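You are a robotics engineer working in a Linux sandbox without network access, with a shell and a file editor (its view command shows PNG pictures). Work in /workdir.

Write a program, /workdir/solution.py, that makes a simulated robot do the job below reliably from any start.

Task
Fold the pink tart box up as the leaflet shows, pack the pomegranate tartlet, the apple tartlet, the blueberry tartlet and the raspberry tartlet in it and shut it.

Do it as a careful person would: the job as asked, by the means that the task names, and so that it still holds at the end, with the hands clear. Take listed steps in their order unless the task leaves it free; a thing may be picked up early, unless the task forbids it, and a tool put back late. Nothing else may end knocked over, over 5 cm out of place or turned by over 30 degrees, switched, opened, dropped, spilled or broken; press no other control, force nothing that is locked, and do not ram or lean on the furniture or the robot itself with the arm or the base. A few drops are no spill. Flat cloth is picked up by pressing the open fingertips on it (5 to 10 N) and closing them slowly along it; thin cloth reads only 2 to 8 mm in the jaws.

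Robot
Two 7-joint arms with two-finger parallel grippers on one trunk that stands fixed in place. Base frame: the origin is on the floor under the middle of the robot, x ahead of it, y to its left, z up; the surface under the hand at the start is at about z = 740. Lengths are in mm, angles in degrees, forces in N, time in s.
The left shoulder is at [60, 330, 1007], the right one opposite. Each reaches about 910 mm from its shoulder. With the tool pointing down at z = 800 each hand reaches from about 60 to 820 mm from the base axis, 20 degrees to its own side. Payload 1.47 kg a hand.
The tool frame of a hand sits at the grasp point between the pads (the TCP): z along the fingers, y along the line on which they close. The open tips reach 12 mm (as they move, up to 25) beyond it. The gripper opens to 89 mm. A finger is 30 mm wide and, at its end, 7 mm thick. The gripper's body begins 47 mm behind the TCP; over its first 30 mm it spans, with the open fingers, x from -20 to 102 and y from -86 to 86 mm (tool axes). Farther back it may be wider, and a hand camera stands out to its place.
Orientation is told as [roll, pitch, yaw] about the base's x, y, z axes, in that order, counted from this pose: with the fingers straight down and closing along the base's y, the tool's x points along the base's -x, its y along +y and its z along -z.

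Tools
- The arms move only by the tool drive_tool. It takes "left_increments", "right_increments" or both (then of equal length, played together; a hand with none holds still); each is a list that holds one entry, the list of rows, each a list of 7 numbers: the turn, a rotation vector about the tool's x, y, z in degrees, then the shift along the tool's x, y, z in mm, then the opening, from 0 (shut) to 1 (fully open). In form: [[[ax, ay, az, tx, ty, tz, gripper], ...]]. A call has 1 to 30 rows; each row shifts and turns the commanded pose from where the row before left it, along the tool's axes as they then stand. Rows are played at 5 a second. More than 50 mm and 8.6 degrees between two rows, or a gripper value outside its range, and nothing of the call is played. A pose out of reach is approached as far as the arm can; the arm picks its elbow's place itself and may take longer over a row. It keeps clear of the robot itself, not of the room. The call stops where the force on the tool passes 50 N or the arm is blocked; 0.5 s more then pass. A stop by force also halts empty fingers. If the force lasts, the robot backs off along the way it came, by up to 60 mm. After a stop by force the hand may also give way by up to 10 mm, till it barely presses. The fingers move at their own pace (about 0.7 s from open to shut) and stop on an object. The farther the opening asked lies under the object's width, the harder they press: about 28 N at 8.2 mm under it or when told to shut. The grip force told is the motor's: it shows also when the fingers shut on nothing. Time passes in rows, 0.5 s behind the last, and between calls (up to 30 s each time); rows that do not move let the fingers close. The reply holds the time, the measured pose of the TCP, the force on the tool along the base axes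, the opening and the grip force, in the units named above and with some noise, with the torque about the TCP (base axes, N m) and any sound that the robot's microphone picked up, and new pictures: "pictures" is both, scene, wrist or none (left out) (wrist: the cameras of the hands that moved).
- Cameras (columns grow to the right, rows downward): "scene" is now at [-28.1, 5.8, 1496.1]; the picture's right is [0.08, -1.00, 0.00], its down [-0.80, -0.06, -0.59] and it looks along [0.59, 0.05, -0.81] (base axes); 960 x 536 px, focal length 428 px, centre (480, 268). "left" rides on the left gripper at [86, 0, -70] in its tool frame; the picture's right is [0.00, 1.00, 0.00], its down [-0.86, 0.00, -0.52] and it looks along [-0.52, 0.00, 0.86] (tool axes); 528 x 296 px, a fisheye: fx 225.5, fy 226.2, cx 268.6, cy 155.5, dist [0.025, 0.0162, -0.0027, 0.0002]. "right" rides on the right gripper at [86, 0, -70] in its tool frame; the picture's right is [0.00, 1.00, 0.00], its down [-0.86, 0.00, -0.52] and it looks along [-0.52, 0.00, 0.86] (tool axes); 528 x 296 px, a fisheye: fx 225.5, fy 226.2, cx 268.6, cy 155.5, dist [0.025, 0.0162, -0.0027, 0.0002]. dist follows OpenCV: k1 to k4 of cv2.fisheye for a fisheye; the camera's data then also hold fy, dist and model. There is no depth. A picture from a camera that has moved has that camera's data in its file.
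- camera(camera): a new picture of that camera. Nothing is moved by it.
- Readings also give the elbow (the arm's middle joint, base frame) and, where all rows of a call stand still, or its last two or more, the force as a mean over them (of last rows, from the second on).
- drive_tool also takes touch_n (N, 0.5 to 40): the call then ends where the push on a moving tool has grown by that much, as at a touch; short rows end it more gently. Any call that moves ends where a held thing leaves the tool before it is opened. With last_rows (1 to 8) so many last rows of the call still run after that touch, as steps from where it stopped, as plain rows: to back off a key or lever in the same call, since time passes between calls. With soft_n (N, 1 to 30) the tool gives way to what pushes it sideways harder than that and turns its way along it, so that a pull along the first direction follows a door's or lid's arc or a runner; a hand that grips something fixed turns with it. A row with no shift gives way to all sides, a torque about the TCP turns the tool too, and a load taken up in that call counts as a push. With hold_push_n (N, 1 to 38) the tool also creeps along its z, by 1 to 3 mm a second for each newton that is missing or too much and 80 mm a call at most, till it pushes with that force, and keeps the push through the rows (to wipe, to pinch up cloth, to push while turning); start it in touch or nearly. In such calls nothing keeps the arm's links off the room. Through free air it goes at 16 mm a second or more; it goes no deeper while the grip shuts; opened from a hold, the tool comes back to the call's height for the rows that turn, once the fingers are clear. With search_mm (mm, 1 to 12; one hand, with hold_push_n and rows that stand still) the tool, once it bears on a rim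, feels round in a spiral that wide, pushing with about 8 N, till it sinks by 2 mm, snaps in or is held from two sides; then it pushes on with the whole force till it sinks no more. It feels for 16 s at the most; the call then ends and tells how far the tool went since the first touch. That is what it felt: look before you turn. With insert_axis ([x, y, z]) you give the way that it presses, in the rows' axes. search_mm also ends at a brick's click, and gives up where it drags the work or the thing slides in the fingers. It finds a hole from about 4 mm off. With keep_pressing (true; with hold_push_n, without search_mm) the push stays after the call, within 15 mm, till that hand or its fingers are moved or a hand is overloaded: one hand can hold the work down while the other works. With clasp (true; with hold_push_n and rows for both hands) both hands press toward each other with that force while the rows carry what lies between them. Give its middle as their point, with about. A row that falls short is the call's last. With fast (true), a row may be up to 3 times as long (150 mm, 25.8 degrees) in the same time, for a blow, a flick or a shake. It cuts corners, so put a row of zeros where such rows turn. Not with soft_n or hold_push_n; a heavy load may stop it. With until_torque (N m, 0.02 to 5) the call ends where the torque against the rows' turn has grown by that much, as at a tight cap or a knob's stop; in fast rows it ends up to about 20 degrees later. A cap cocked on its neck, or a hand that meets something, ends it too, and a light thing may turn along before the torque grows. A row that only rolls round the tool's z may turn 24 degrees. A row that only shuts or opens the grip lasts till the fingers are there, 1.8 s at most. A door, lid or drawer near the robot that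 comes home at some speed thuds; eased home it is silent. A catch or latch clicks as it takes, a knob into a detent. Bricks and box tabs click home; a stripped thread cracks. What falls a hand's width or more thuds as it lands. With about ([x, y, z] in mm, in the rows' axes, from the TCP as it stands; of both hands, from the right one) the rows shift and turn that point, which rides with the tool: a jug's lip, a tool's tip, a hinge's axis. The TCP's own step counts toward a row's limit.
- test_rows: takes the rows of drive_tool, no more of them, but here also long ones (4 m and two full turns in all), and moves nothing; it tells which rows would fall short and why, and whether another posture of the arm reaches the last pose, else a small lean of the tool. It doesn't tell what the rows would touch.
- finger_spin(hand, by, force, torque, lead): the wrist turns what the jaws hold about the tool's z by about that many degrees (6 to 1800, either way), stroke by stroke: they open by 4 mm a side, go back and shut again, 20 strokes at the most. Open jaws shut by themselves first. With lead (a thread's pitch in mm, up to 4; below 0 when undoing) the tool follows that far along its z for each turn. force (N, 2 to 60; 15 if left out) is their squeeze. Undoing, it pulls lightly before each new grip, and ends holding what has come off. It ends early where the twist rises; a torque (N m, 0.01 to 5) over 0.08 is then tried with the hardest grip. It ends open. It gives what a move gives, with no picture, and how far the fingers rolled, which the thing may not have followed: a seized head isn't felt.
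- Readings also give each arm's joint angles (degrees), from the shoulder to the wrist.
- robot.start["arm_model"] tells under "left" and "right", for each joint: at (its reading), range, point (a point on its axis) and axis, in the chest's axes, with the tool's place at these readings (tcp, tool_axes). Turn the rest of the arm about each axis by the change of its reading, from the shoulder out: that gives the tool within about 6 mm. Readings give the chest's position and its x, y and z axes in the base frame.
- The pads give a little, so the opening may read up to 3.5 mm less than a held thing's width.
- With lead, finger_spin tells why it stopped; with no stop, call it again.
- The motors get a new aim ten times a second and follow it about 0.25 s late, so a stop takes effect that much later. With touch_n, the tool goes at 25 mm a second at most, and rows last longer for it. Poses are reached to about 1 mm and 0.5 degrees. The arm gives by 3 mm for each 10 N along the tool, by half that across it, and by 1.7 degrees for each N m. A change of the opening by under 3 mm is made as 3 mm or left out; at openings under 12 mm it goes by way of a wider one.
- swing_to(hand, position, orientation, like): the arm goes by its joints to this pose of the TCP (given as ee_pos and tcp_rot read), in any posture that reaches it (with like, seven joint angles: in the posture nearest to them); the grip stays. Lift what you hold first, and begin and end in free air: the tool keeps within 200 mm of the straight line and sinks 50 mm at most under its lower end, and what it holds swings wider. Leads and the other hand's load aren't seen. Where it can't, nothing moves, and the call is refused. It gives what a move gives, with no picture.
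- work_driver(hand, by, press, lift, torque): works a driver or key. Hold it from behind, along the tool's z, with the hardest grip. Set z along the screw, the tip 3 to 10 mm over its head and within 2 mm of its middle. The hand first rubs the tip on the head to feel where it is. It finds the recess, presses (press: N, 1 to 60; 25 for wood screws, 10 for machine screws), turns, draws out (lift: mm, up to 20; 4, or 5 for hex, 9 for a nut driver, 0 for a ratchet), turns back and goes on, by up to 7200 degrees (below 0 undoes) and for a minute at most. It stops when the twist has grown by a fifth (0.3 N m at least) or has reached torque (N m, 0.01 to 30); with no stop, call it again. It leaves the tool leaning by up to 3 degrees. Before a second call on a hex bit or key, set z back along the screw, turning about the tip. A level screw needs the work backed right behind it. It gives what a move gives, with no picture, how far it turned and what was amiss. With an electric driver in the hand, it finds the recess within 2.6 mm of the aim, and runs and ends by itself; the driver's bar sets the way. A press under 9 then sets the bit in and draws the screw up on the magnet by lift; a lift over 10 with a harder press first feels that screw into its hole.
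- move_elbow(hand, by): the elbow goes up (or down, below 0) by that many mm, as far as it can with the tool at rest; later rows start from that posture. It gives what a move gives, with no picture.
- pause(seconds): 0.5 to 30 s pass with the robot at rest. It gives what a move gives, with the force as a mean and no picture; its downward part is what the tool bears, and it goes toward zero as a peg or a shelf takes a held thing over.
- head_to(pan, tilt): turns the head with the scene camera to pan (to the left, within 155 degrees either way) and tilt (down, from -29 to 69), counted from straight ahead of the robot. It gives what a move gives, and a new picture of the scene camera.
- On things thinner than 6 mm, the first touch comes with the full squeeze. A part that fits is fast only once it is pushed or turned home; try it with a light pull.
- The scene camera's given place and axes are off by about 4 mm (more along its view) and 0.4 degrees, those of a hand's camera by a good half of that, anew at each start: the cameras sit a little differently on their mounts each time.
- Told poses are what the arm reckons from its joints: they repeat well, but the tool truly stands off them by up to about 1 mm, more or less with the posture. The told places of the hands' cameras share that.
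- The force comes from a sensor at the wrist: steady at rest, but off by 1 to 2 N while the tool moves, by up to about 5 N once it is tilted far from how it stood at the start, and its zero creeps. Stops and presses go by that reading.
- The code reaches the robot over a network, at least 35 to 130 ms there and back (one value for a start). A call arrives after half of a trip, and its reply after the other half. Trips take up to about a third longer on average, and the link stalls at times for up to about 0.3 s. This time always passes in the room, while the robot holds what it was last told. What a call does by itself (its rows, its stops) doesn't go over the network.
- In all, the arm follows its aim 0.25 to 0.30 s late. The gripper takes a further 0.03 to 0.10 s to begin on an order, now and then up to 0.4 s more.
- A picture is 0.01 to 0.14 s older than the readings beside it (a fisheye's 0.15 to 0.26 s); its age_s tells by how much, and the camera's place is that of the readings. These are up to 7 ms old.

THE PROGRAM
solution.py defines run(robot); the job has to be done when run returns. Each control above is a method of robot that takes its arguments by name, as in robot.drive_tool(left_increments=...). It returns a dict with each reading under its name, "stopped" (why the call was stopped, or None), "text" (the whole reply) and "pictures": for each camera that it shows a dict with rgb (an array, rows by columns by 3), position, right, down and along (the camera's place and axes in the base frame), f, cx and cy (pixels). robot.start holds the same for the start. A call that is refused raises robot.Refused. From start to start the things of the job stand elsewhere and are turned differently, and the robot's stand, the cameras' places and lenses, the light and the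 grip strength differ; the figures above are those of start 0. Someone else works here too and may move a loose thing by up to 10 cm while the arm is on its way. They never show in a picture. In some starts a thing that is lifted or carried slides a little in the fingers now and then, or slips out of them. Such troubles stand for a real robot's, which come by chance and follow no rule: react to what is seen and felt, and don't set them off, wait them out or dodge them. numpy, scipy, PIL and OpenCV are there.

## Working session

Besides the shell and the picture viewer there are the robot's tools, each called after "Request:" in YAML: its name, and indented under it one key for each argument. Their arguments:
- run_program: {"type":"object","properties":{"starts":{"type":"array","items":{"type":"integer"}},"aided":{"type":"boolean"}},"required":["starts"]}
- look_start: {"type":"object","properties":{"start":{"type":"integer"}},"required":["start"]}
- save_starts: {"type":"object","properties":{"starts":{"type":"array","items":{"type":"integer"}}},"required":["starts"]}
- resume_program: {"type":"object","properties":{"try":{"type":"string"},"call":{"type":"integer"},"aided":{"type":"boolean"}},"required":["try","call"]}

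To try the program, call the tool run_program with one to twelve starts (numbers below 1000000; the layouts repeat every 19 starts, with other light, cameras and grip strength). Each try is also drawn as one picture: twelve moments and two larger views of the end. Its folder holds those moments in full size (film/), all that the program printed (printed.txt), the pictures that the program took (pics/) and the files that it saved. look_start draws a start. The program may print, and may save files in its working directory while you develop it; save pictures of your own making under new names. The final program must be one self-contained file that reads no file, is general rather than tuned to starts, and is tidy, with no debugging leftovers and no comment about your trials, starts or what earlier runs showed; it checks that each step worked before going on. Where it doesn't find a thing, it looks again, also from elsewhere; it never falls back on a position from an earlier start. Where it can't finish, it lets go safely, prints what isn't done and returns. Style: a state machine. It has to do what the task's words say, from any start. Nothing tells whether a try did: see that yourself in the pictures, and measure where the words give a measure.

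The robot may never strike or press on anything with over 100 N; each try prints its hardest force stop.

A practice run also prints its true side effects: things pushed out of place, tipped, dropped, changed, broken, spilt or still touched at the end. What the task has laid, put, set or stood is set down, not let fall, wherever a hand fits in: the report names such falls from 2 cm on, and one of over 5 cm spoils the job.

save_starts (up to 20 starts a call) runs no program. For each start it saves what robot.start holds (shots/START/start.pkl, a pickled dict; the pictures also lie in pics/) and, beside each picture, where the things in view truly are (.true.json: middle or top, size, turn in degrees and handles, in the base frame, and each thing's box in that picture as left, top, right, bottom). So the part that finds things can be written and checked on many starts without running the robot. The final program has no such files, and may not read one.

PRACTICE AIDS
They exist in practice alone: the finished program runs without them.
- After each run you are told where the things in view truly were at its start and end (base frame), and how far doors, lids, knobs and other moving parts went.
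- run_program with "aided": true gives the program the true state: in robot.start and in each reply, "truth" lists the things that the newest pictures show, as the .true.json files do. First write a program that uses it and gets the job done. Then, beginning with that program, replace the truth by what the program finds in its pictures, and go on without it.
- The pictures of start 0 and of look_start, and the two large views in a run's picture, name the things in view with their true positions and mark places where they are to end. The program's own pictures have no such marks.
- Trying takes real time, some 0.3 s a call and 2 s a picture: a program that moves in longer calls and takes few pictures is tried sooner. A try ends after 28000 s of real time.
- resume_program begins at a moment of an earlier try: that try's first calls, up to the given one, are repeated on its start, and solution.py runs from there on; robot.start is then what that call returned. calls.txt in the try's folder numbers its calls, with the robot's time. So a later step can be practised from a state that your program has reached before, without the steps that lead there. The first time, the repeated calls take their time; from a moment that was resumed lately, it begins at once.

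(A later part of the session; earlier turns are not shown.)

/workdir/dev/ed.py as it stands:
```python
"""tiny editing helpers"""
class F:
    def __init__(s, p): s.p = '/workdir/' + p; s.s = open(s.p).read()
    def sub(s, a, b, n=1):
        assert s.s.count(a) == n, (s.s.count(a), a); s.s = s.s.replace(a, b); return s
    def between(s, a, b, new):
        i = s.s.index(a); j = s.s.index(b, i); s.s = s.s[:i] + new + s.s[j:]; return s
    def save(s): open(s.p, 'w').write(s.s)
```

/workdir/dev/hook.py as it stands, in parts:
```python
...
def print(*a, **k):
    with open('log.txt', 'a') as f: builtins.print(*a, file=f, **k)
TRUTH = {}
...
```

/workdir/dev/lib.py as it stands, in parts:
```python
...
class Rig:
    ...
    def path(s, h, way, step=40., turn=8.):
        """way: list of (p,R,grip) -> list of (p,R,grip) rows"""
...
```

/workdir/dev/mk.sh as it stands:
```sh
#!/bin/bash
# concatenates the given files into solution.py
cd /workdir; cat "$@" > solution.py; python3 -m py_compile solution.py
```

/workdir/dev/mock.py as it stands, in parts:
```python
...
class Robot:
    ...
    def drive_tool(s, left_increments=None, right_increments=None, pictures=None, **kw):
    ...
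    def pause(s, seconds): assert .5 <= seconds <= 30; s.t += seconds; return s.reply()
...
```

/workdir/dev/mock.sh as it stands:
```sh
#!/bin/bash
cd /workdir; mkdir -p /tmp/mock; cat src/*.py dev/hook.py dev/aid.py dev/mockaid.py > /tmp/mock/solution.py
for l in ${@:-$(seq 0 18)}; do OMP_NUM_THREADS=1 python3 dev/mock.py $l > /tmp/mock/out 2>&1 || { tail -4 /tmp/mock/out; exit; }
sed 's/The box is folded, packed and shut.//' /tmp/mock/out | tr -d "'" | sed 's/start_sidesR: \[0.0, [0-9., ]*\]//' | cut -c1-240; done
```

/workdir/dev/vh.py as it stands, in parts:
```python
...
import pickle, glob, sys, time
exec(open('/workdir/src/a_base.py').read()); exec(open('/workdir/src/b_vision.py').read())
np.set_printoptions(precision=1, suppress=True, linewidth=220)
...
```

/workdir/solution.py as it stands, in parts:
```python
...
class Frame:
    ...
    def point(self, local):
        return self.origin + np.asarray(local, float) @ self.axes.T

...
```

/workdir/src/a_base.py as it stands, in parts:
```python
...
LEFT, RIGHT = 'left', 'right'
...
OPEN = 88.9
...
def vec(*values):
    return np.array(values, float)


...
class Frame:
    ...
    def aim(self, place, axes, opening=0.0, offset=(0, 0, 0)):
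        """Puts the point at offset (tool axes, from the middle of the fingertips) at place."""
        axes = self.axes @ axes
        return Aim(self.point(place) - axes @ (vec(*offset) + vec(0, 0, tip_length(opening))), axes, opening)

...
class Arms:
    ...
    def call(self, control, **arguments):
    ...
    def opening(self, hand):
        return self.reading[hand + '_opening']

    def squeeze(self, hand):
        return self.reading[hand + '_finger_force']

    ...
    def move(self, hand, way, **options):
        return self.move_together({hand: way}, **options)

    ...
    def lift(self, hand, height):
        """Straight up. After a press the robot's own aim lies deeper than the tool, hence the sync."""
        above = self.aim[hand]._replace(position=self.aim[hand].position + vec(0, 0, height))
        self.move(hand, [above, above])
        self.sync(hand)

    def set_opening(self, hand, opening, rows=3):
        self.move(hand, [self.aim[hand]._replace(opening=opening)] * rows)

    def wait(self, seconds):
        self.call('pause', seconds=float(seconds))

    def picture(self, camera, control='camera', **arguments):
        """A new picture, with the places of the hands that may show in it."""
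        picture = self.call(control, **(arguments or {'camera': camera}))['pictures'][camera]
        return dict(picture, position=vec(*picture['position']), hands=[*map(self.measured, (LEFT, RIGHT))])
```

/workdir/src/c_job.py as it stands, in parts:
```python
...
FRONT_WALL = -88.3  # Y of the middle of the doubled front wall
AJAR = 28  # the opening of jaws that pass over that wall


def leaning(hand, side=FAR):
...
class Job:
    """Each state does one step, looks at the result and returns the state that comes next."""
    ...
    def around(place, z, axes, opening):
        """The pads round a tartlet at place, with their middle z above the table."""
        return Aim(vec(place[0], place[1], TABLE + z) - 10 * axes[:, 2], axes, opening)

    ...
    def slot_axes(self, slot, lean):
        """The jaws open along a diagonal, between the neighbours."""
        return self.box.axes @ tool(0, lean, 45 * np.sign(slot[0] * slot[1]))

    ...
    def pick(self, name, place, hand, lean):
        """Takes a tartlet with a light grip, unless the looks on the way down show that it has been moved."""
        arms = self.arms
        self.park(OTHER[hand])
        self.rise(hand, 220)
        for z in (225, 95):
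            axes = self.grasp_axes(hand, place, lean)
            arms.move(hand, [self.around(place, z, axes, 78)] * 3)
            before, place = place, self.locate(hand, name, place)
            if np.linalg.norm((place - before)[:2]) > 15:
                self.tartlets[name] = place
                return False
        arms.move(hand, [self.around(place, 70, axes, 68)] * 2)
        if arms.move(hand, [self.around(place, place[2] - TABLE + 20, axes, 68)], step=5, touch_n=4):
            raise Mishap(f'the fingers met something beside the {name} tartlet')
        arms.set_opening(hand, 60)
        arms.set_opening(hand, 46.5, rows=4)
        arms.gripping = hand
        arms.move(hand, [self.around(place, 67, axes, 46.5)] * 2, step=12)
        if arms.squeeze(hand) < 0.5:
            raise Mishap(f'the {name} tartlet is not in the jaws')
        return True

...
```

Request:
resume_program:
  try: "042_start202"
  call: 254
  aided: true

```text
start 202: the program ran to its end; ended at 532 s after 4 calls; force stops 0; side effects: none; picture: runs/048_start202/film.png
truly, at the start (base frame, mm): pink tart box middle [364.0, -140.0, 741.0], turned 0.0 degrees; pomegranate tartlet middle [599.0, 0.0, 761.0], turned -91.0 degrees; pink tart box inside top [364.0, -138.0, 743.0], turned 0.0 degrees; apple tartlet middle [598.0, -92.0, 761.0], turned -51.0 degrees; blueberry tartlet middle [596.0, -184.0, 761.0], turned -11.0 degrees; raspberry tartlet middle [595.0, -276.0, 761.0], turned 29.0 degrees; pink tart box right lid wing middle [465.0, 93.0, 741.0], turned to 0.0 degrees (shut 90.0, open 0.0); pink tart box right back ear middle [475.0, -23.0, 741.0], turned to 0.0 degrees (shut 90.0, open 0.0); pink tart box inner wall middle [364.0,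 -315.0, 741.0], turned to 0.0 degrees (shut 90.0, open 0.0); pink tart box right front ear middle [476.0, -257.0, 741.0], turned to -0.0 degrees (shut 90.0, open 0.0); pink tart box wall top middle [364.0, -286.0, 741.0], turned to -0.0 degrees (shut 90.0, open 0.0); pink tart box lid middle [363.0, 89.0, 741.0], turned to 0.0 degrees (shut 90.0, open 0.0); pink tart box back wall middle [363.0, -23.0, 741.0], turned to -0.0 degrees (shut 90.0, open 0.0); pink tart box front wall middle [364.0, -257.0, 741.0], turned to -0.0 degrees (shut 90.0, open 0.0); pink tart box right side middle [476.0, -140.0, 741.0], turned to 0.0 degrees (shut 90.0, open 0.0); pink tart box lid flap middle [363.0, 197.0, 741.0], turned to 0.0 degrees (shut 90.0, open 0.0)
truly, at the end (base frame, mm): pink tart box middle [396.0, -245.0, 741.0], turned 0.0 degrees; pomegranate tartlet middle [362.0, -211.0, 756.0], turned -167.0 degrees; pink tart box inside top [396.0, -243.0, 743.0], turned 0.0 degrees; apple tartlet middle [599.0, -92.0, 761.0], turned -52.0 degrees; blueberry tartlet middle [596.0, -184.0, 761.0], turned -11.0 degrees; raspberry tartlet middle [595.0, -276.0, 761.0], turned 29.0 degrees; tart board middle [597.0, -138.0, 744.0], turned -91.0 degrees; pink tart box right lid wing middle [478.0, -53.0, 842.0], turned to 92.2 degrees (shut 90.0, open 0.0); pink tart box right back ear middle [454.0, -156.0, 767.0], turned to 87.0 degrees (shut 90.0, open 0.0); leaflet middle [770.0, -96.0, 873.0], turned -90.0 degrees; pink tart box right side middle [482.0, -246.0, 767.0], turned to 90.0 degrees (shut 90.0, open 0.0); pink tart box lid middle [397.0, -43.0, 824.0], turned to 1.8 degrees (shut 90.0, open 0.0); pink tart box back wall middle [396.0, -133.0, 756.0], turned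 to 35.6 degrees (shut 90.0, open 0.0); lolly stick middle [470.0, 355.0, 795.0], turned -90.0 degrees; lolly stick middle [520.0, 355.0, 795.0], turned -90.0 degrees; lolly stick middle [470.0, 310.0, 795.0], turned -90.0 degrees
truly, parts that move: pink tart box right lid wing turns from 90 (shut) to 0 (open) degrees: 0 at the start, 0 to 92.2 on the way, 92.2 at the end; pink tart box right back ear turns from 90 (shut) to 0 (open) degrees: 0 at the start, 0 to 87 on the way, 87 at the end; pink tart box inner wall turns from 90 (shut) to 0 (open) degrees: 0 at the start, 0 to 0 on the way, 0 at the end; pink tart box right front ear turns from 90 (shut) to 0 (open) degrees: -0 at the start, -0 to -0 on the way, -0 at the end; pink tart box wall top turns from 90 (shut) to 0 (open) degrees: -0 at the start, -0 to -0 on the way, -0 at the end; pink tart box lid turns from 90 (shut) to 0 (open) degrees: 0 at the start, 0 to 1.8 on the way, 1.8 at the end; pink tart box back wall turns from 90 (shut) to 0 (open) degrees: -0 at the start, -0 to 35.6 on the way, 35.6 at the end; pink tart box front wall turns from 90 (shut) to 0 (open) degrees: -0 at the start, -0 to -0 on the way, -0 at the end
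```

```bash
cd /workdir; cat $(ls -d runs/* | tail -1)/log.txt | cut -c1-500; grep -h -B3 -A3 "left the tool" runs/03[3-6]_*/log.txt | grep "left the tool" | grep "^  #" | cut -c1-200 | awk '{print $4,$5,$6,$7,$8,$9,$10,$11,$12,$13,$14}' | tail -40
```

```text
start ['stopped in row 3 (right hand): the held thing left the tool; the commanded pose is now the measured one'] {'right_ee_pos': [596.2, -92.8, 798.5], 'right_ft_force': [0.7, 0.4, -0.1], 'right_opening': 46.8, 'right_finger_force': 0.1}
{'pomegranate tartlet': ([362.0, -211.0, 756.0], 0), 'apple tartlet': ([599.0, -92.0, 761.0], 0), 'blueberry tartlet': ([596.0, -184.0, 761.0], 0), 'raspberry tartlet': ([595.0, -276.0, 761.0], 0)}
  #2 t530 pause
{'pomegranate tartlet': ([362.0, -211.0, 756.0], 0), 'apple tartlet': ([599.0, -92.0, 761.0], 0), 'blueberry tartlet': ([596.0, -184.0, 761.0], 0), 'raspberry tartlet': ([595.0, -276.0, 761.0], 0)}
  #4 t532 pause
END {'FW': 92.2, 'lid': 1.8, 'back': 35.6, 'FS': 90.0, 'FBE': 87.0}
R [ 0.4 -71.2 40.8] F[ 1.1 -3.5 -0.3] o44.8/2.1 e1298
R [ 1.2 -76.3 26.5] F[ 1.6 -1. -0.7] o30.8/4.6 e1301
R [198.3 -52.4 14.8] F[-1. -0.5 0.1] o48.8/4.7 e1236 j[0, 30,
R [ 2. -76.5 27.1] F[ 1.1 -0.8 0.5] o31.3/3.2 e1296
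L [254.3 208.8 13.8] F[0.1 0.4 0.2] o43.2/15.7 e1120 j[36, 59,
L [255.1 208.9 14.6] F[-0.1 0.6 -0.2] o47.3/1.7 e1119 j[36, 59,
L [207.8 230.8 13.5] F[-0.3 0.3 0.6] o48.3/4.8 e1219 j[8, 35,
R [207.3 48.9 15.9] F[ 0.2 -0.1 0.6] o47.9/3.5 e1204 j[20,
R [209.1 389.4 11.6] F[-0.3 -0. 0. ] o48.0/2.0 e1126 j[32,
L [249.4 255.5 14.3] F[0.3 0.4 0.7] o48.4/5.3 e1157 j[37, 50,
R [ 0.6 -73. 42. ] F[ 0.8 -3.4 -1.1] o43.7/3.2
L [245. 304.1 15.1] F[0.5 0.5 0.5] o47.5/5.2 e1193 j[24, 41,
L [246.2 306.7 15.5] F[0.7 0. 1.2] o48.0/6.0 e1192 j[24, 42,
L [245.9 306.2 16.1] F[0. 0. 1.3] o49.2/4.4 e1192 j[24, 41,
L [245.6 306.1 15.3] F[0.3 0. 0.9] o48.5/4.2 e1192 j[24, 42,
R [238.4 120.5 13.8] F[0.1 0.1 0.1] o49.2/3.4 e1156 j[15, 50,
R [239.8 121.7 15.4] F[-0.2 0.3 0.2] o48.7/4.3 e1157 j[15, 50,
R [237.7 29.3 15.5] F[ 0. -0.1 0.3] o48.0/3.2 e1190 j[11,
R [244.2 123.9 15.3] F[ 0.5 0.4 -0.1] o49.1/1.0 e1150 j[10,
R [249.9 100.4 15.3] F[-0.1 0.2 0.3] o47.2/3.5 e1134 j[19, 55,
R [ 3.2 -75.1 30.5] F[0.3 0.7 1.6] o40.0/0.6 e1278 j[15,
L [248. 302.4 15.5] F[ 0.7 -0.6 0.2] o47.6/2.8 e1158 j[23,
L [253.6 208.5 13.8] F[ 0.4 -0.6 -0.8] o47.2/1.3 e1130 j[24,
L [258.4 116.1 13.8] F[ 0.5 -0.3 -0.1] o47.6/2.9 e1109 j[29,
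R [267.7 28.3 15.6] F[-1. 0.2 0.6] o49.2/0.0 e1113 j[16, 59,
R [ 2. -75.1 26.4] F[ 1.4 -0. 0.4] o31.3/3.9 e1291
L [236.3 358.7 15.2] F[-0.2 0.3 0.8] o47.6/5.2 e1200 j[30, 40,
L [235.8 359.3 14.9] F[-0.2 -0.3 -0.2] o47.6/1.6 e1200 j[30, 40,
R [-34.6 -32.8 7.3] F[ 0.3 -0. -0.7] o46.8/1.7 e1302 j[-15,
R [ 1.1 -75.9 25.5] F[ 2. -2. -0.7] o31.3/3.5 e1300
R [ 1.2 -72. 42.8] F[ 1.3 -3.4 -0.6] o44.7/2.9 e1298
L [244.7 347.3 15.5] F[0.6 0.5 0.9] o48.9/4.5 e1189 j[31, 43,
R [ 0.4 -72.8 41.1] F[ 0.9 -3.1 -1.2] o43.2/3.2 e1298
L [242.9 216.1 16.1] F[ 0.9 -0.4 0.8] o48.7/5.8 e1173 j[28,
L [243.3 217.4 16.2] F[-0.3 -0.3 1.7] o48.7/4.2 e1174 j[28, 46,
R [240.1 127.8 17.4] F[ 0.2 -0.2 0.2] o48.5/4.1 e1145 j[6,
L [ -8. 101.7 3.4] F[0.7 0.1 2. ] o88.8/1.1 e1282
L [-10.7 102.3 3.3] F[-0.2 -0.4 4.1] o88.8/1.0 e1266 j[14, 21,
R [ -1. -76.8 24.5] F[ 1.7 -0.8 -0.2] o32.0/4.2 e1299
R [36.7 35.7 6.1] F[ 0.4 -0.4 0. ] o47.6/1.8 e1269
```

```bash
cd /workdir; cat > /tmp/probe.py <<'E'

def probe(self):
    arms = self.arms
    arms.aim[RIGHT] = arms.aim[RIGHT]._replace(opening=46.5)
    for i in range(7):
        a = arms.aim[RIGHT]
        try: arms.move(RIGHT, [a._replace(position=a.position + vec(0, 0, 5))])
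        except Mishap as e: print(e)
        arms.call('camera', camera=RIGHT)
        print({k: (v['centre'], v.get('tilt')) for k, v in TRUTH.items() if 'apple' in k})
    raise SystemExit
probe.__name__ = 'survey'; Job.survey = probe
E
dev/mk.sh src/*.py dev/hook.py dev/aid.py /tmp/probe.py; ls runs/042_start202/pics | grep -v json | tail -32 | tr '\n' ' '
```

```text
182_left.png 185_left.png 204_left.png 226_left.png 248_left.png 260_left.png 268_right.png 270_right.png 279_right.png 284_right.png 287_right.png 289_right.png 302_right.png 304_right.png 306_right.png 308_right.png 316_right.png 322_right.png 325_right.png 327_right.png 339_right.png 341_right.png 344_right.png 346_right.png 355_right.png 360_right.png 363_right.png 365_right.png 375_right.png 380_right.png 382_right.png 397_scene.png 
```

Request:
resume_program:
  try: "042_start202"
  call: 253
  aided: true

```text
start 202: the program ran to its end; ended at 541 s after 19 calls; force stops 0; side effects: tart apple is still touched; picture: runs/049_start202/film.png
truly, at the start (base frame, mm): pink tart box middle [364.0, -140.0, 741.0], turned 0.0 degrees; pomegranate tartlet middle [599.0, 0.0, 761.0], turned -91.0 degrees; pink tart box inside top [364.0, -138.0, 743.0], turned 0.0 degrees; apple tartlet middle [598.0, -92.0, 761.0], turned -51.0 degrees; blueberry tartlet middle [596.0, -184.0, 761.0], turned -11.0 degrees; raspberry tartlet middle [595.0, -276.0, 761.0], turned 29.0 degrees; pink tart box right lid wing middle [465.0, 93.0, 741.0], turned to 0.0 degrees (shut 90.0, open 0.0); pink tart box right back ear middle [475.0, -23.0, 741.0], turned to 0.0 degrees (shut 90.0, open 0.0); pink tart box inner wall middle [364.0, -315.0, 741.0], turned to 0.0 degrees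 (shut 90.0, open 0.0); pink tart box right front ear middle [476.0, -257.0, 741.0], turned to -0.0 degrees (shut 90.0, open 0.0); pink tart box wall top middle [364.0, -286.0, 741.0], turned to -0.0 degrees (shut 90.0, open 0.0); pink tart box lid middle [363.0, 89.0, 741.0], turned to 0.0 degrees (shut 90.0, open 0.0); pink tart box back wall middle [363.0, -23.0, 741.0], turned to -0.0 degrees (shut 90.0, open 0.0); pink tart box front wall middle [364.0, -257.0, 741.0], turned to -0.0 degrees (shut 90.0, open 0.0); pink tart box right side middle [476.0, -140.0, 741.0], turned to 0.0 degrees (shut 90.0, open 0.0); pink tart box lid flap middle [363.0, 197.0, 741.0], turned to 0.0 degrees (shut 90.0, open 0.0)
truly, at the end (base frame, mm): pink tart box middle [396.0, -245.0, 741.0], turned 0.0 degrees; pomegranate tartlet middle [362.0, -211.0, 756.0], turned -167.0 degrees; pink tart box inside top [396.0, -243.0, 743.0], turned 0.0 degrees; apple tartlet middle [600.0, -92.0, 791.0], turned -54.0 degrees; blueberry tartlet middle [596.0, -184.0, 761.0], turned -11.0 degrees; raspberry tartlet middle [595.0, -275.0, 761.0], turned 29.0 degrees; tart board middle [597.0, -138.0, 744.0], turned -91.0 degrees; pink tart box right lid wing middle [478.0, -53.0, 842.0], turned to 92.2 degrees (shut 90.0, open 0.0); pink tart box right back ear middle [454.0, -156.0, 767.0], turned to 87.0 degrees (shut 90.0, open 0.0); leaflet middle [770.0, -96.0, 873.0], turned -90.0 degrees; pink tart box right side middle [482.0, -246.0, 767.0], turned to 90.0 degrees (shut 90.0, open 0.0); pink tart box lid middle [397.0, -43.0, 824.0], turned to 1.8 degrees (shut 90.0, open 0.0); pink tart box back wall middle [396.0, -133.0, 756.0], turned to 35.6 degrees (shut 90.0, open 0.0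); lolly stick middle [470.0, 355.0, 795.0], turned -90.0 degrees; lolly stick middle [520.0, 355.0, 795.0], turned -90.0 degrees; lolly stick middle [470.0, 310.0, 795.0], turned -90.0 degrees
truly, parts that move: pink tart box right lid wing turns from 90 (shut) to 0 (open) degrees: 0 at the start, 0 to 92.2 on the way, 92.2 at the end; pink tart box right back ear turns from 90 (shut) to 0 (open) degrees: 0 at the start, 0 to 87 on the way, 87 at the end; pink tart box inner wall turns from 90 (shut) to 0 (open) degrees: 0 at the start, 0 to 0 on the way, 0 at the end; pink tart box right front ear turns from 90 (shut) to 0 (open) degrees: -0 at the start, -0 to -0 on the way, -0 at the end; pink tart box wall top turns from 90 (shut) to 0 (open) degrees: -0 at the start, -0 to -0 on the way, -0 at the end; pink tart box lid turns from 90 (shut) to 0 (open) degrees: 0 at the start, 0 to 1.8 on the way, 1.8 at the end; pink tart box back wall turns from 90 (shut) to 0 (open) degrees: -0 at the start, -0 to 35.6 on the way, 35.6 at the end; pink tart box front wall turns from 90 (shut) to 0 (open) degrees: -0 at the start, -0 to -0 on the way, -0 at the end
```

```bash
cd /workdir; cat $(ls -d runs/* | tail -1)/log.txt | cut -c1-300
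```

```text
  #1 t528 drive R [599.4 -91.6  21. ] F[ 0.1 -0.1  0.2] o49.6/5.1 e1231 j[12, 31, 13, 111, -13, 29, 8] stopped in row 1 (right hand): the held thing left the tool; the commanded pose is now the measured one
  #2 t529 drive R [599.3 -91.6  21.1] F[ 0.1  0.4 -0.4] o49.6/10.3 e1231 j[12, 31, 13, 111, -13, 29, 8] stopped in row 1 (right hand): the held thing left the tool; the commanded pose is now the measured one
  #3 t531 drive R [599.  -91.9  20.7] F[ 0.3  0.3 -0.6] o48.8/4.2 e1231 j[12, 31, 12, 111, -13, 29, 8] stopped in row 1 (right hand): the held thing left the tool; the commanded pose is now the measured one
  #4 t532 drive R [599.1 -92.   20.9] F[ 0.4  0.3 -0.5] o48.4/4.8 e1231 j[12, 31, 12, 111, -13, 29, 8] stopped in row 1 (right hand): the held thing left the tool; the commanded pose is now the measured one
  #5 t533 drive R [598.9 -92.   21.4] F[ 0.4  0.1 -0.3] o50.0/5.9 e1231 j[12, 31, 12, 111, -13, 29, 8] stopped in row 1 (right hand): the held thing left the tool; the commanded pose is now the measured one
  #6 t535 drive R [599.4 -91.7  20.2] F[-0.1 -0.4  0.5] o42.8/11.9 e1231
{'apple tartlet': ([600.0, -92.0, 761.0], 0)}
  #8 t536 drive R [599.  -92.1  25.2] F[ 0.4  0.1 -0.8] o47.2/2.8 e1233
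{'apple tartlet': ([600.0, -92.0, 766.0], 0)}
  #10 t537 drive R [599.2 -92.   30.3] F[ 0.1  0.2 -0.8] o47.2/2.2 e1235
{'apple tartlet': ([600.0, -92.0, 771.0], 0)}
  #12 t538 drive R [598.9 -91.9  35.7] F[ 0.2  0.3 -0.6] o47.2/2.2 e1237
{'apple tartlet': ([600.0, -92.0, 776.0], 0)}
  #14 t539 drive R [598.8 -92.2  39.8] F[ 0.5  0.  -0.9] o47.2/2.3 e1239
{'apple tartlet': ([599.0, -92.0, 781.0], 0)}
  #16 t540 drive R [598.9 -92.   44.9] F[ 0.3  0.  -1. ] o47.2/2.7 e1241
{'apple tartlet': ([600.0, -92.0, 786.0], 0)}
  #18 t541 drive R [599.  -91.7  49.9] F[ 0.2  0.2 -0.9] o47.2/2.2 e1243
{'apple tartlet': ([600.0, -92.0, 791.0], 0)}
END {'FW': 92.2, 'lid': 1.8, 'back': 35.6, 'FS': 90.0, 'FBE': 87.0}
```

```bash
cd /workdir; cat > /tmp/probe.py <<'E'

def probe(self):
    robot = self.arms.robot
    def fmt(r): return f"{r['right_opening']}/{r['right_finger_force']}" + (' STOP' + r['stopped'][11:17] if r['stopped'] else '')
    def go(*os):
        t = fmt(robot.drive_tool(right_increments=[[[0, 0, 0, 0, 0, 0, o / OPEN] for o in os]])); return f'{os[0]}..{os[-1]}: {t}'
    def rest(n=4): return ' '.join(fmt(robot.pause(seconds=0.5)) for _ in range(n))
    for rep in range(3):
        print('A', go(*[46.5] * 4), '|', rest(), '|', go(46.5, 46.5), '|', rest(2)); go(60, 60, 60)
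    for rep in range(3):
        print('B', go(56, 52.8, 49.6, 46.4, 46.4, 46.4), '|', rest(), '|', go(46.4, 46.4), '|', rest(2)); go(60, 60, 60)
    for rep in range(3):
        print('C', go(53, 53), go(*[46.5] * 4), '|', rest(), '|', go(46.5, 46.5), '|', rest(2)); go(60, 60, 60)
    for rep in range(3):
        print('D', go(46.5), '|', rest(), '|', go(46.5, 46.5), '|', rest(2)); go(60, 60, 60)
    raise SystemExit
probe.__name__ = 'survey'; Job.survey = probe
E
dev/mk.sh src/*.py dev/hook.py dev/aid.py /tmp/probe.py
```

```text
(no output)
```

Request:
resume_program:
  try: "042_start202"
  call: 251

```text
start 202: the program ran to its end; ended at 658 s after 111 calls; force stops 0; side effects: none; picture: runs/050_start202/film.png
truly, at the start (base frame, mm): pink tart box middle [364.0, -140.0, 741.0], turned 0.0 degrees; pomegranate tartlet middle [599.0, 0.0, 761.0], turned -91.0 degrees; pink tart box inside top [364.0, -138.0, 743.0], turned 0.0 degrees; apple tartlet middle [598.0, -92.0, 761.0], turned -51.0 degrees; blueberry tartlet middle [596.0, -184.0, 761.0], turned -11.0 degrees; raspberry tartlet middle [595.0, -276.0, 761.0], turned 29.0 degrees; pink tart box right lid wing middle [465.0, 93.0, 741.0], turned to 0.0 degrees (shut 90.0, open 0.0); pink tart box right back ear middle [475.0, -23.0, 741.0], turned to 0.0 degrees (shut 90.0, open 0.0); pink tart box inner wall middle [364.0, -315.0, 741.0], turned to 0.0 degrees (shut 90.0, open 0.0); pink tart box right front ear middle [476.0, -257.0, 741.0], turned to -0.0 degrees (shut 90.0, open 0.0); pink tart box wall top middle [364.0, -286.0, 741.0], turned to -0.0 degrees (shut 90.0, open 0.0); pink tart box lid middle [363.0, 89.0, 741.0], turned to 0.0 degrees (shut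 90.0, open 0.0); pink tart box back wall middle [363.0, -23.0, 741.0], turned to -0.0 degrees (shut 90.0, open 0.0); pink tart box front wall middle [364.0, -257.0, 741.0], turned to -0.0 degrees (shut 90.0, open 0.0); pink tart box right side middle [476.0, -140.0, 741.0], turned to 0.0 degrees (shut 90.0, open 0.0); pink tart box lid flap middle [363.0, 197.0, 741.0], turned to 0.0 degrees (shut 90.0, open 0.0)
truly, at the end (base frame, mm): pink tart box middle [396.0, -245.0, 741.0], turned 0.0 degrees; pomegranate tartlet middle [362.0, -211.0, 756.0], turned -167.0 degrees; pink tart box inside top [396.0, -243.0, 743.0], turned 0.0 degrees; apple tartlet middle [605.0, -91.0, 761.0], turned -54.0 degrees; blueberry tartlet middle [596.0, -183.0, 761.0], turned -11.0 degrees; raspberry tartlet middle [595.0, -275.0, 761.0], turned 29.0 degrees; tart board middle [597.0, -137.0, 744.0], turned -91.0 degrees; pink tart box right lid wing middle [478.0, -53.0, 842.0], turned to 92.2 degrees (shut 90.0, open 0.0); pink tart box right back ear middle [454.0, -156.0, 767.0], turned to 87.0 degrees (shut 90.0, open 0.0); leaflet middle [770.0, -96.0, 873.0], turned -90.0 degrees; pink tart box right side middle [482.0, -246.0, 767.0], turned to 90.0 degrees (shut 90.0, open 0.0); pink tart box back wall middle [396.0, -133.0, 756.0], turned to 35.6 degrees (shut 90.0, open 0.0); pink tart box lid middle [397.0, -43.0, 824.0], turned to 1.8 degrees (shut 90.0, open 0.0); lolly stick middle [470.0, 355.0, 795.0], turned -90.0 degrees; lolly stick middle [520.0, 355.0, 795.0], turned -90.0 degrees; lolly stick middle [470.0, 310.0, 795.0], turned -90.0 degrees
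truly, parts that move: pink tart box right lid wing turns from 90 (shut) to 0 (open) degrees: 0 at the start, 0 to 141.6 on the way, 92.2 at the end; pink tart box right back ear turns from 90 (shut) to 0 (open) degrees: 0 at the start, -52.7 to 158.9 on the way, 87 at the end; pink tart box inner wall turns from 90 (shut) to 0 (open) degrees: 0 at the start, 0 to 110.3 on the way, 91.6 at the end; pink tart box right front ear turns from 90 (shut) to 0 (open) degrees: -0 at the start, -52.7 to 157.9 on the way, 89.6 at the end; pink tart box wall top turns from 90 (shut) to 0 (open) degrees: -0 at the start, -0 to 97.9 on the way, 87.6 at the end; pink tart box lid turns from 90 (shut) to 0 (open) degrees: 0 at the start, -2.8 to 15.2 on the way, 1.8 at the end; pink tart box back wall turns from 90 (shut) to 0 (open) degrees: -0 at the start, -0 to 35.6 on the way, 35.6 at the end; pink tart box front wall turns from 90 (shut) to 0 (open) degrees: -0 at the start, -0 to 90.5 on the way, 89.4 at the end
```

```bash
cd /workdir; cat $(ls -d runs/* | tail -1)/log.txt | cut -c1-300
```

```text
A 46.5..46.5: 44.4/0.0 STOProw 4  | 46.8/6.4 46.8/6.3 47.6/5.0 48.4/3.4 | 46.5..46.5: 48.0/2.8 | 48.0/2.2 48.0/2.1
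A 46.5..46.5: 47.2/3.0 | 47.2/3.4 47.2/3.0 47.2/2.7 47.2/2.5 | 46.5..46.5: 47.2/2.6 | 47.2/3.1 47.2/2.2
A 46.5..46.5: 46.0/3.9 | 46.0/3.7 46.0/3.4 46.0/3.8 46.0/3.8 | 46.5..46.5: 46.0/4.5 | 46.0/3.8 46.0/3.9
B 56..46.4: 49.2/0.9 STOProw 6  | 44.4/15.5 46.0/14.5 46.0/11.8 47.6/2.9 | 46.4..46.4: 47.2/1.5 | 47.6/2.4 47.2/1.9
B 56..46.4: 48.4/4.5 STOProw 6  | 49.6/6.3 48.4/3.6 46.8/2.6 47.2/3.0 | 46.4..46.4: 47.2/3.1 | 47.2/2.0 47.2/2.6
B 56..46.4: 47.6/1.6 STOProw 6  | 47.6/2.0 47.6/2.3 47.6/1.8 47.6/2.3 | 46.4..46.4: 47.6/1.8 | 47.6/1.7 47.6/2.1
C 53..53: 53.2/0.0 46.5..46.5: 47.6/2.3 | 47.6/2.7 48.0/2.7 47.6/2.0 47.6/2.2 | 46.5..46.5: 47.6/2.2 | 47.6/3.0 47.6/1.9
C 53..53: 53.2/0.0 46.5..46.5: 47.2/2.7 | 47.2/2.7 47.2/2.6 47.2/2.3 47.2/2.5 | 46.5..46.5: 47.2/2.8 | 47.2/2.4 47.2/2.6
C 53..53: 52.8/0.1 46.5..46.5: 45.6/3.6 | 46.0/3.8 46.0/3.1 46.0/3.7 46.0/4.5 | 46.5..46.5: 46.0/3.9 | 46.0/3.8 46.0/4.0
D 46.5..46.5: 48.0/2.8 | 47.6/2.7 47.6/2.1 47.6/2.6 47.6/3.0 | 46.5..46.5: 47.6/2.7 | 47.6/2.8 47.6/2.7
D 46.5..46.5: 46.8/2.7 | 46.8/2.9 46.8/2.8 46.8/3.0 46.8/3.0 | 46.5..46.5: 46.8/3.1 | 46.8/2.3 46.8/2.3
D 46.5..46.5: 48.4/0.2 | 44.8/15.8 44.8/16.4 46.8/2.3 46.8/2.6 | 46.5..46.5: 46.8/3.0 | 46.8/3.0 46.8/2.4
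END {}
```

```bash
cd /workdir; cat > /tmp/probe.py <<'E'

def probe(self):
    robot = self.arms.robot
    axes = self.arms.aim[RIGHT].axes
    def fmt(r): return f"{r['right_opening']}/{r['right_finger_force']}" + ('!' + r['stopped'][15:16] if r['stopped'] else '')
    def go(*os, dx=0):
        return fmt(robot.drive_tool(right_increments=[[[0, 0, 0, *(vec(dx, 0, 0) @ axes).tolist(), o / OPEN] for o in os]]))
    def rest(n=2): return ' '.join(fmt(robot.pause(seconds=0.5)) for _ in range(n))
    out = {}
    for rep in range(9):
        for a, b in ((53, 46.5), (53, 48), (60, 48.5), (55, 49.5)):
            if a < 60: go(a, a)
            out.setdefault((a, b), []).append(go(*[b] * 4) + ' ' + rest()); go(60, 60, dx=0.15)
    for k, v in out.items(): print(k, ' | '.join(v))
    raise SystemExit
probe.__name__ = 'survey'; Job.survey = probe
E
dev/mk.sh src/*.py dev/hook.py dev/aid.py /tmp/probe.py
```

```text
(no output)
```

Request:
resume_program:
  try: "042_start202"
  call: 251

```text
start 202: the program ran to its end; ended at 741 s after 171 calls; force stops 0; side effects: none; picture: runs/051_start202/film.png
truly, at the start (base frame, mm): pink tart box middle [364.0, -140.0, 741.0], turned 0.0 degrees; pomegranate tartlet middle [599.0, 0.0, 761.0], turned -91.0 degrees; pink tart box inside top [364.0, -138.0, 743.0], turned 0.0 degrees; apple tartlet middle [598.0, -92.0, 761.0], turned -51.0 degrees; blueberry tartlet middle [596.0, -184.0, 761.0], turned -11.0 degrees; raspberry tartlet middle [595.0, -276.0, 761.0], turned 29.0 degrees; pink tart box right lid wing middle [465.0, 93.0, 741.0], turned to 0.0 degrees (shut 90.0, open 0.0); pink tart box right back ear middle [475.0, -23.0, 741.0], turned to 0.0 degrees (shut 90.0, open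 0.0); pink tart box inner wall middle [364.0, -315.0, 741.0], turned to 0.0 degrees (shut 90.0, open 0.0); pink tart box right front ear middle [476.0, -257.0, 741.0], turned to -0.0 degrees (shut 90.0, open 0.0); pink tart box wall top middle [364.0, -286.0, 741.0], turned to -0.0 degrees (shut 90.0, open 0.0); pink tart box lid middle [363.0, 89.0, 741.0], turned to 0.0 degrees (shut 90.0, open 0.0); pink tart box back wall middle [363.0, -23.0, 741.0], turned to -0.0 degrees (shut 90.0, open 0.0); pink tart box front wall middle [364.0, -257.0, 741.0], turned to -0.0 degrees (shut 90.0, open 0.0); pink tart box right side middle [476.0, -140.0, 741.0], turned to 0.0 degrees (shut 90.0, open 0.0); pink tart box lid flap middle [363.0, 197.0, 741.0], turned to 0.0 degrees (shut 90.0, open 0.0)
truly, at the end (base frame, mm): pink tart box middle [396.0, -245.0, 741.0], turned 0.0 degrees; pomegranate tartlet middle [362.0, -211.0, 756.0], turned -167.0 degrees; pink tart box inside top [396.0, -243.0, 743.0], turned 0.0 degrees; apple tartlet middle [610.0, -94.0, 761.0], turned -54.0 degrees; blueberry tartlet middle [597.0, -183.0, 761.0], turned -11.0 degrees; raspberry tartlet middle [595.0, -275.0, 761.0], turned 29.0 degrees; tart board middle [597.0, -137.0, 744.0], turned -91.0 degrees; pink tart box right lid wing middle [478.0, -53.0, 842.0], turned to 92.2 degrees (shut 90.0, open 0.0); leaflet middle [770.0, -96.0, 873.0], turned -90.0 degrees; pink tart box right back ear middle [454.0, -156.0, 767.0], turned to 87.0 degrees (shut 90.0, open 0.0); pink tart box right side middle [482.0, -246.0, 767.0], turned to 90.0 degrees (shut 90.0, open 0.0); pink tart box back wall middle [396.0, -133.0, 756.0], turned to 35.6 degrees (shut 90.0, open 0.0); lolly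 stick middle [470.0, 355.0, 795.0], turned -90.0 degrees; pink tart box lid middle [397.0, -43.0, 824.0], turned to 1.8 degrees (shut 90.0, open 0.0); lolly stick middle [520.0, 355.0, 795.0], turned -90.0 degrees; lolly stick middle [470.0, 310.0, 795.0], turned -90.0 degrees
truly, parts that move: pink tart box right lid wing turns from 90 (shut) to 0 (open) degrees: 0 at the start, 0 to 92.2 on the way, 92.2 at the end; pink tart box right back ear turns from 90 (shut) to 0 (open) degrees: 0 at the start, 0 to 87 on the way, 87 at the end; pink tart box inner wall turns from 90 (shut) to 0 (open) degrees: 0 at the start, 0 to 0 on the way, 0 at the end; pink tart box right front ear turns from 90 (shut) to 0 (open) degrees: -0 at the start, -0 to -0 on the way, -0 at the end; pink tart box wall top turns from 90 (shut) to 0 (open) degrees: -0 at the start, -0 to -0 on the way, -0 at the end; pink tart box lid turns from 90 (shut) to 0 (open) degrees: 0 at the start, 0 to 1.8 on the way, 1.8 at the end; pink tart box back wall turns from 90 (shut) to 0 (open) degrees: -0 at the start, -0 to 35.6 on the way, 35.6 at the end; pink tart box front wall turns from 90 (shut) to 0 (open) degrees: -0 at the start, -0 to -0 on the way, -0 at the end
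```

```bash
cd /workdir; cat $(ls -d runs/* | tail -1)/log.txt | cut -c1-400
```

```text
(53, 46.5) 48.4/8.0!4 49.2/4.6 56.4/0.0 | 47.6/2.1 47.6/2.6 47.6/2.3 | 46.0/4.0 46.0/3.4 46.0/3.7 | 45.6/3.5 45.6/3.9 45.6/4.0 | 49.2/7.6!4 49.2/6.0 47.6/2.4 | 47.6/2.4 47.6/2.5 47.6/2.0 | 48.4/4.0!4 47.6/2.2 47.6/2.1 | 48.0/4.5!4 47.2/2.5 47.2/2.3 | 48.0/2.9!4 47.6/2.6 47.6/2.4
(53, 48) 48.8/1.8 48.8/1.0 48.8/1.9 | 51.6/0.1!4 58.0/0.0 48.4/1.4 | 47.2/2.6 47.2/3.0 47.2/3.0 | 50.0/4.0!4 48.0/1.2 48.0/1.9 | 48.8/2.7!4 48.4/1.5 48.4/1.7 | 48.8/1.9!4 48.8/2.1 48.8/1.5 | 50.4/3.8!4 48.0/1.8 48.0/2.2 | 50.8/0.4!4 55.2/2.0 48.0/2.0 | 49.6/3.6!4 48.8/1.4 48.8/1.5
(60, 48.5) 49.2/2.4!4 49.2/1.2 49.2/1.4 | 48.4/1.5 48.4/2.1 48.4/1.5 | 49.6/6.3!4 49.6/5.7 49.6/0.8 | 48.4/1.7 48.4/1.7 48.4/1.8 | 49.2/1.2 49.2/1.9 49.2/1.4 | 49.2/1.5 49.2/1.2 49.2/1.4 | 48.8/3.8!4 48.4/1.6 48.4/2.5 | 51.1/0.1!4 52.4/0.0 49.2/1.2 | 49.2/1.4 49.2/0.8 49.2/1.2
(55, 49.5) 49.6/1.8 49.6/1.4 49.6/1.4 | 50.0/1.2 50.0/0.7 50.0/0.8 | 50.0/0.5 50.0/0.9 50.0/1.0 | 50.0/1.3 50.0/1.2 50.0/1.1 | 50.4/0.6!4 50.4/0.9 50.4/0.3 | 50.0/1.9!4 49.6/0.9 49.6/1.0 | 50.0/2.2!4 49.6/0.7 50.0/1.2 | 50.0/2.0!4 49.6/0.8 49.6/0.5 | 49.6/1.6 49.6/0.9 49.6/1.4
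END {}
```

```bash
cd /workdir; python3 - <<'E'
import sys; sys.path.insert(0,'dev')
from ed import F
F('src/a_base.py').sub('''    def picture(self, camera''','''    def settle_jaws(self, hand):
        """Jaws that have closed on something soft may rattle for some seconds, and would lose it in a lift."""
        calm = 0
        for _ in range(12):
            before = self.opening(hand)
            self.wait(0.5)
            calm = calm + 1 if abs(self.opening(hand) - before) < 0.5 and self.squeeze(hand) < 5 else 0
            if calm == 2:
                return

    def picture(self, camera''').save()
F('src/c_job.py').sub('''        arms.set_opening(hand, 46.5, rows=4)
''','''        arms.set_opening(hand, 46.5, rows=4)
        arms.settle_jaws(hand)
''').save()
E
cat > /tmp/probe.py <<'E'

def probe(self):
    robot = self.arms.robot
    for o in (40, 40, 30, 30, 60, 60):
        r = robot.drive_tool(right_increments=[[[0, 0, 0, 0, 0, 0, o / OPEN]] * 4]); print(o, r['right_opening'], r['right_finger_force'], r['stopped'])
    raise SystemExit
probe.__name__ = 'survey'; Job.survey = probe
E
dev/mk.sh src/*.py dev/hook.py dev/aid.py /tmp/probe.py; grep -n "settle_jaws\|yielding\|seat_tabs\|press_front" src/*.py
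```

```text
src/a_base.py:139:    def yielding(self, hand):
src/a_base.py:232:    def settle_jaws(self, hand):
src/c_job.py:266:                    arms.move(RIGHT, [arms.yielding(RIGHT)] * 8, hold_push_n=force)
src/c_job.py:269:            self.press_front()
src/c_job.py:324:        return self.seat_tabs if self.lid_angle() > 25 else self.open_lid
src/c_job.py:326:    def seat_tabs(self):
src/c_job.py:330:            self.press_front()
src/c_job.py:466:    def press_front(self):
src/c_job.py:578:        arms.settle_jaws(hand)
```

Request:
resume_program:
  try: "042_start202"
  call: 251

```text
start 202: the program ran to its end; ended at 534 s after 6 calls; force stops 0; side effects: tart apple broken; picture: runs/052_start202/film.png
truly, at the start (base frame, mm): pink tart box middle [364.0, -140.0, 741.0], turned 0.0 degrees; pomegranate tartlet middle [599.0, 0.0, 761.0], turned -91.0 degrees; pink tart box inside top [364.0, -138.0, 743.0], turned 0.0 degrees; apple tartlet middle [598.0, -92.0, 761.0], turned -51.0 degrees; blueberry tartlet middle [596.0, -184.0, 761.0], turned -11.0 degrees; raspberry tartlet middle [595.0, -276.0, 761.0], turned 29.0 degrees; pink tart box right lid wing middle [465.0, 93.0, 741.0], turned to 0.0 degrees (shut 90.0, open 0.0); pink tart box right back ear middle [475.0, -23.0, 741.0], turned to 0.0 degrees (shut 90.0, open 0.0); pink tart box inner wall middle [364.0, -315.0, 741.0], turned to 0.0 degrees (shut 90.0, open 0.0); pink tart box right front ear middle [476.0, -257.0, 741.0], turned to -0.0 degrees (shut 90.0, open 0.0); pink tart box wall top middle [364.0, -286.0, 741.0], turned to -0.0 degrees (shut 90.0, open 0.0); pink tart box lid middle [363.0, 89.0, 741.0], turned to 0.0 degrees (shut 90.0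, open 0.0); pink tart box back wall middle [363.0, -23.0, 741.0], turned to -0.0 degrees (shut 90.0, open 0.0); pink tart box front wall middle [364.0, -257.0, 741.0], turned to -0.0 degrees (shut 90.0, open 0.0); pink tart box right side middle [476.0, -140.0, 741.0], turned to 0.0 degrees (shut 90.0, open 0.0); pink tart box lid flap middle [363.0, 197.0, 741.0], turned to 0.0 degrees (shut 90.0, open 0.0)
truly, at the end (base frame, mm): pink tart box middle [396.0, -245.0, 741.0], turned 0.0 degrees; pomegranate tartlet middle [362.0, -211.0, 756.0], turned -167.0 degrees; pink tart box inside top [396.0, -243.0, 743.0], turned 0.0 degrees; apple tartlet middle [599.0, -93.0, 761.0], turned -52.0 degrees; blueberry tartlet middle [596.0, -183.0, 761.0], turned -11.0 degrees; raspberry tartlet middle [595.0, -275.0, 761.0], turned 29.0 degrees; tart board middle [597.0, -137.0, 744.0], turned -91.0 degrees; pink tart box right lid wing middle [478.0, -53.0, 842.0], turned to 92.2 degrees (shut 90.0, open 0.0); pink tart box right back ear middle [454.0, -156.0, 767.0], turned to 87.0 degrees (shut 90.0, open 0.0); leaflet middle [770.0, -96.0, 873.0], turned -90.0 degrees; pink tart box right side middle [482.0, -246.0, 767.0], turned to 90.0 degrees (shut 90.0, open 0.0); pink tart box back wall middle [396.0, -133.0, 756.0], turned to 35.6 degrees (shut 90.0, open 0.0); pink tart box lid middle [397.0, -43.0, 824.0], turned to 1.8 degrees (shut 90.0, open 0.0); lolly stick middle [470.0, 355.0, 795.0], turned -90.0 degrees; lolly stick middle [520.0, 355.0, 795.0], turned -90.0 degrees; lolly stick middle [470.0, 310.0, 795.0], turned -90.0 degrees
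truly, parts that move: pink tart box right lid wing turns from 90 (shut) to 0 (open) degrees: 0 at the start, 0 to 141.6 on the way, 92.2 at the end; pink tart box right back ear turns from 90 (shut) to 0 (open) degrees: 0 at the start, -52.7 to 158.9 on the way, 87 at the end; pink tart box inner wall turns from 90 (shut) to 0 (open) degrees: 0 at the start, 0 to 110.3 on the way, 91.6 at the end; pink tart box right front ear turns from 90 (shut) to 0 (open) degrees: -0 at the start, -52.7 to 157.9 on the way, 89.6 at the end; pink tart box wall top turns from 90 (shut) to 0 (open) degrees: -0 at the start, -0 to 97.9 on the way, 87.6 at the end; pink tart box lid turns from 90 (shut) to 0 (open) degrees: 0 at the start, -2.8 to 15.2 on the way, 1.8 at the end; pink tart box back wall turns from 90 (shut) to 0 (open) degrees: -0 at the start, -0 to 35.6 on the way, 35.6 at the end; pink tart box front wall turns from 90 (shut) to 0 (open) degrees: -0 at the start, -0 to 90.5 on the way, 89.4 at the end
```

```bash
cd /workdir; cat $(ls -d runs/* | tail -1)/log.txt | cut -c1-200
```

```text
40 42.8 8.2 None
40 42.8 7.9 None
30 35.6 13.0 None
30 35.6 14.0 None
60 60.4 0.0 None
60 60.4 0.1 None
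END {}
```

```bash
cd /workdir; python3 - <<'E'
import sys; sys.path.insert(0,'dev')
from ed import F
f=F('src/c_job.py')
f.s=f.s.replace('46.5','LIGHT_GRIP')
f.sub('''AJAR = 28  # the opening of jaws that pass over that wall
''','''AJAR = 28  # the opening of jaws that pass over that wall
LIGHT_GRIP = 46.5  # the opening at which the jaws hold a tartlet with about 3 N
''')
f.sub('''        arms = self.arms
        over = lambda z, opening=LIGHT_GRIP: self.around(self.box.point((*slot, 0)), z, self.slot_axes(slot, lean), opening)
''','''        arms, turned = self.arms, lambda: self.slot_axes(slot, lean)
        over = lambda z, opening=LIGHT_GRIP: self.around(self.box.point((*slot, 0)), z, turned(), opening)
''') if False else None
f.sub('''        over = lambda z, opening=LIGHT_GRIP: self.around(self.box.point((*slot, 0)), z, self.slot_axes(slot, lean), opening)
''','''
        def over(z, opening=LIGHT_GRIP):
            return self.around(self.box.point((*slot, 0)), z, self.slot_axes(slot, lean), opening)

''')
f.save()
E
awk 'length>120{print FILENAME": "FNR": "length}' src/*.py; timeout 500 dev/mock.sh 0 2 9 12 15 17; dev/mk.sh src/*.py; cp solution.py final_v2.py; python3 -m pyflakes solution.py 2>&1 | head; diff final_v1.py final_v2.py
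```

```text
L10 L10 R10 R10 0 ok 562 269 {} 
L10 R10 R10 R10 2 ok 566 259 {} 
L10 R10 R10 R10 9 ok 567 259 {} 
R10 R10 R10 R10 12 ok 562 258 {} 
L10 L10 R10 R10 15 ok 558 274 {} 
R10 R10 R10 R10 17 ok 561 274 {} 
python3.13: No module named pyflakes
138a139,143
>     def yielding(self, hand):
>         """The aim at which the sideways force on a hand that holds something fixed is taken off it."""
>         give = np.clip(vec(*self.reading[hand + '_ft_force'][:2], 0) / 2.5, -4, 4)
>         return self.aim[hand]._replace(position=self.aim[hand].position + give)
> 
226a232,241
>     def settle_jaws(self, hand):
>         """Jaws that have closed on something soft may rattle for some seconds, and would lose it in a lift."""
>         calm = 0
>         for _ in range(12):
>             before = self.opening(hand)
>             self.wait(0.5)
>             calm = calm + 1 if abs(self.opening(hand) - before) < 0.5 and self.squeeze(hand) < 5 else 0
>             if calm == 2:
>                 return
> 
583a599
> LIGHT_GRIP = 46.5  # the opening at which the jaws hold a tartlet with about 3 N
812a829
>         arms.clicks = 0
830c847,848
<         """The pads drag the inner wall down till both tabs click into their slots; a press sends them home."""
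---
>         """The pads drag the inner wall down till both tabs click into their slots; a press sends them home.
>         Sideways force would use up the pads' friction, so the hand yields to it."""
833c851
<         arms, box = self.arms, self.box
---
>         arms = self.arms
837c855
<             for force in (24, 29, 35):
---
>             for force in (24, 29, 35, 35, 38):
839c857
<                     arms.move(RIGHT, [arms.aim[RIGHT]] * 8, hold_push_n=force)
---
>                     arms.move(RIGHT, [arms.yielding(RIGHT)] * 8, hold_push_n=force)
842,844c860
<             arms.move(RIGHT, [box.aim((0, FRONT_WALL, 80), tool(), opening) for opening in (AJAR, 0, 0, 0)])
<             arms.press(RIGHT, box.aim((0, FRONT_WALL, 55), tool()), 24)
<             arms.lift(RIGHT, 50)
---
>             self.press_front()
899c915,922
<         return self.pack if self.lid_angle() > 25 else self.open_lid
---
>         return self.seat_tabs if self.lid_angle() > 25 else self.open_lid
> 
>     def seat_tabs(self):
>         """Tipping the box by its front wall has worked the tabs partly out of their slots."""
>         self.let_go(stand_by=False)
>         with self.checked(LEFT, 300, {}, height=390):
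>             self.press_front()
>         return self.pack
1033a1057,1063
>     def press_front(self):
>         """Bears down on the top of the front wall with the right hand's shut fingers."""
>         arms, box = self.arms, self.box
>         arms.move(RIGHT, [box.aim((0, FRONT_WALL, 80), tool(), opening) for opening in (AJAR, 0, 0, 0)])
>         arms.press(RIGHT, box.aim((0, FRONT_WALL, 55), tool()), 30)
>         arms.lift(RIGHT, 50)
> 
1138c1168,1169
<         arms.set_opening(hand, 46.5, rows=4)
---
>         arms.set_opening(hand, LIGHT_GRIP, rows=4)
>         arms.settle_jaws(hand)
1140c1171
<         arms.move(hand, [self.around(place, 67, axes, 46.5)] * 2, step=12)
---
>         arms.move(hand, [self.around(place, 67, axes, LIGHT_GRIP)] * 2, step=12)
1148c1179,1182
<         over = lambda z, opening=46.5: self.around(self.box.point((*slot, 0)), z, self.slot_axes(slot, lean), opening)
---
> 
>         def over(z, opening=LIGHT_GRIP):
>             return self.around(self.box.point((*slot, 0)), z, self.slot_axes(slot, lean), opening)
> 
1152c1186
<             arms.move(hand, [self.around(spot, z, axes, 46.5) for spot, z in way] + [over(80)], step=20)
---
>             arms.move(hand, [self.around(spot, z, axes, LIGHT_GRIP) for spot, z in way] + [over(80)], step=20)
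```

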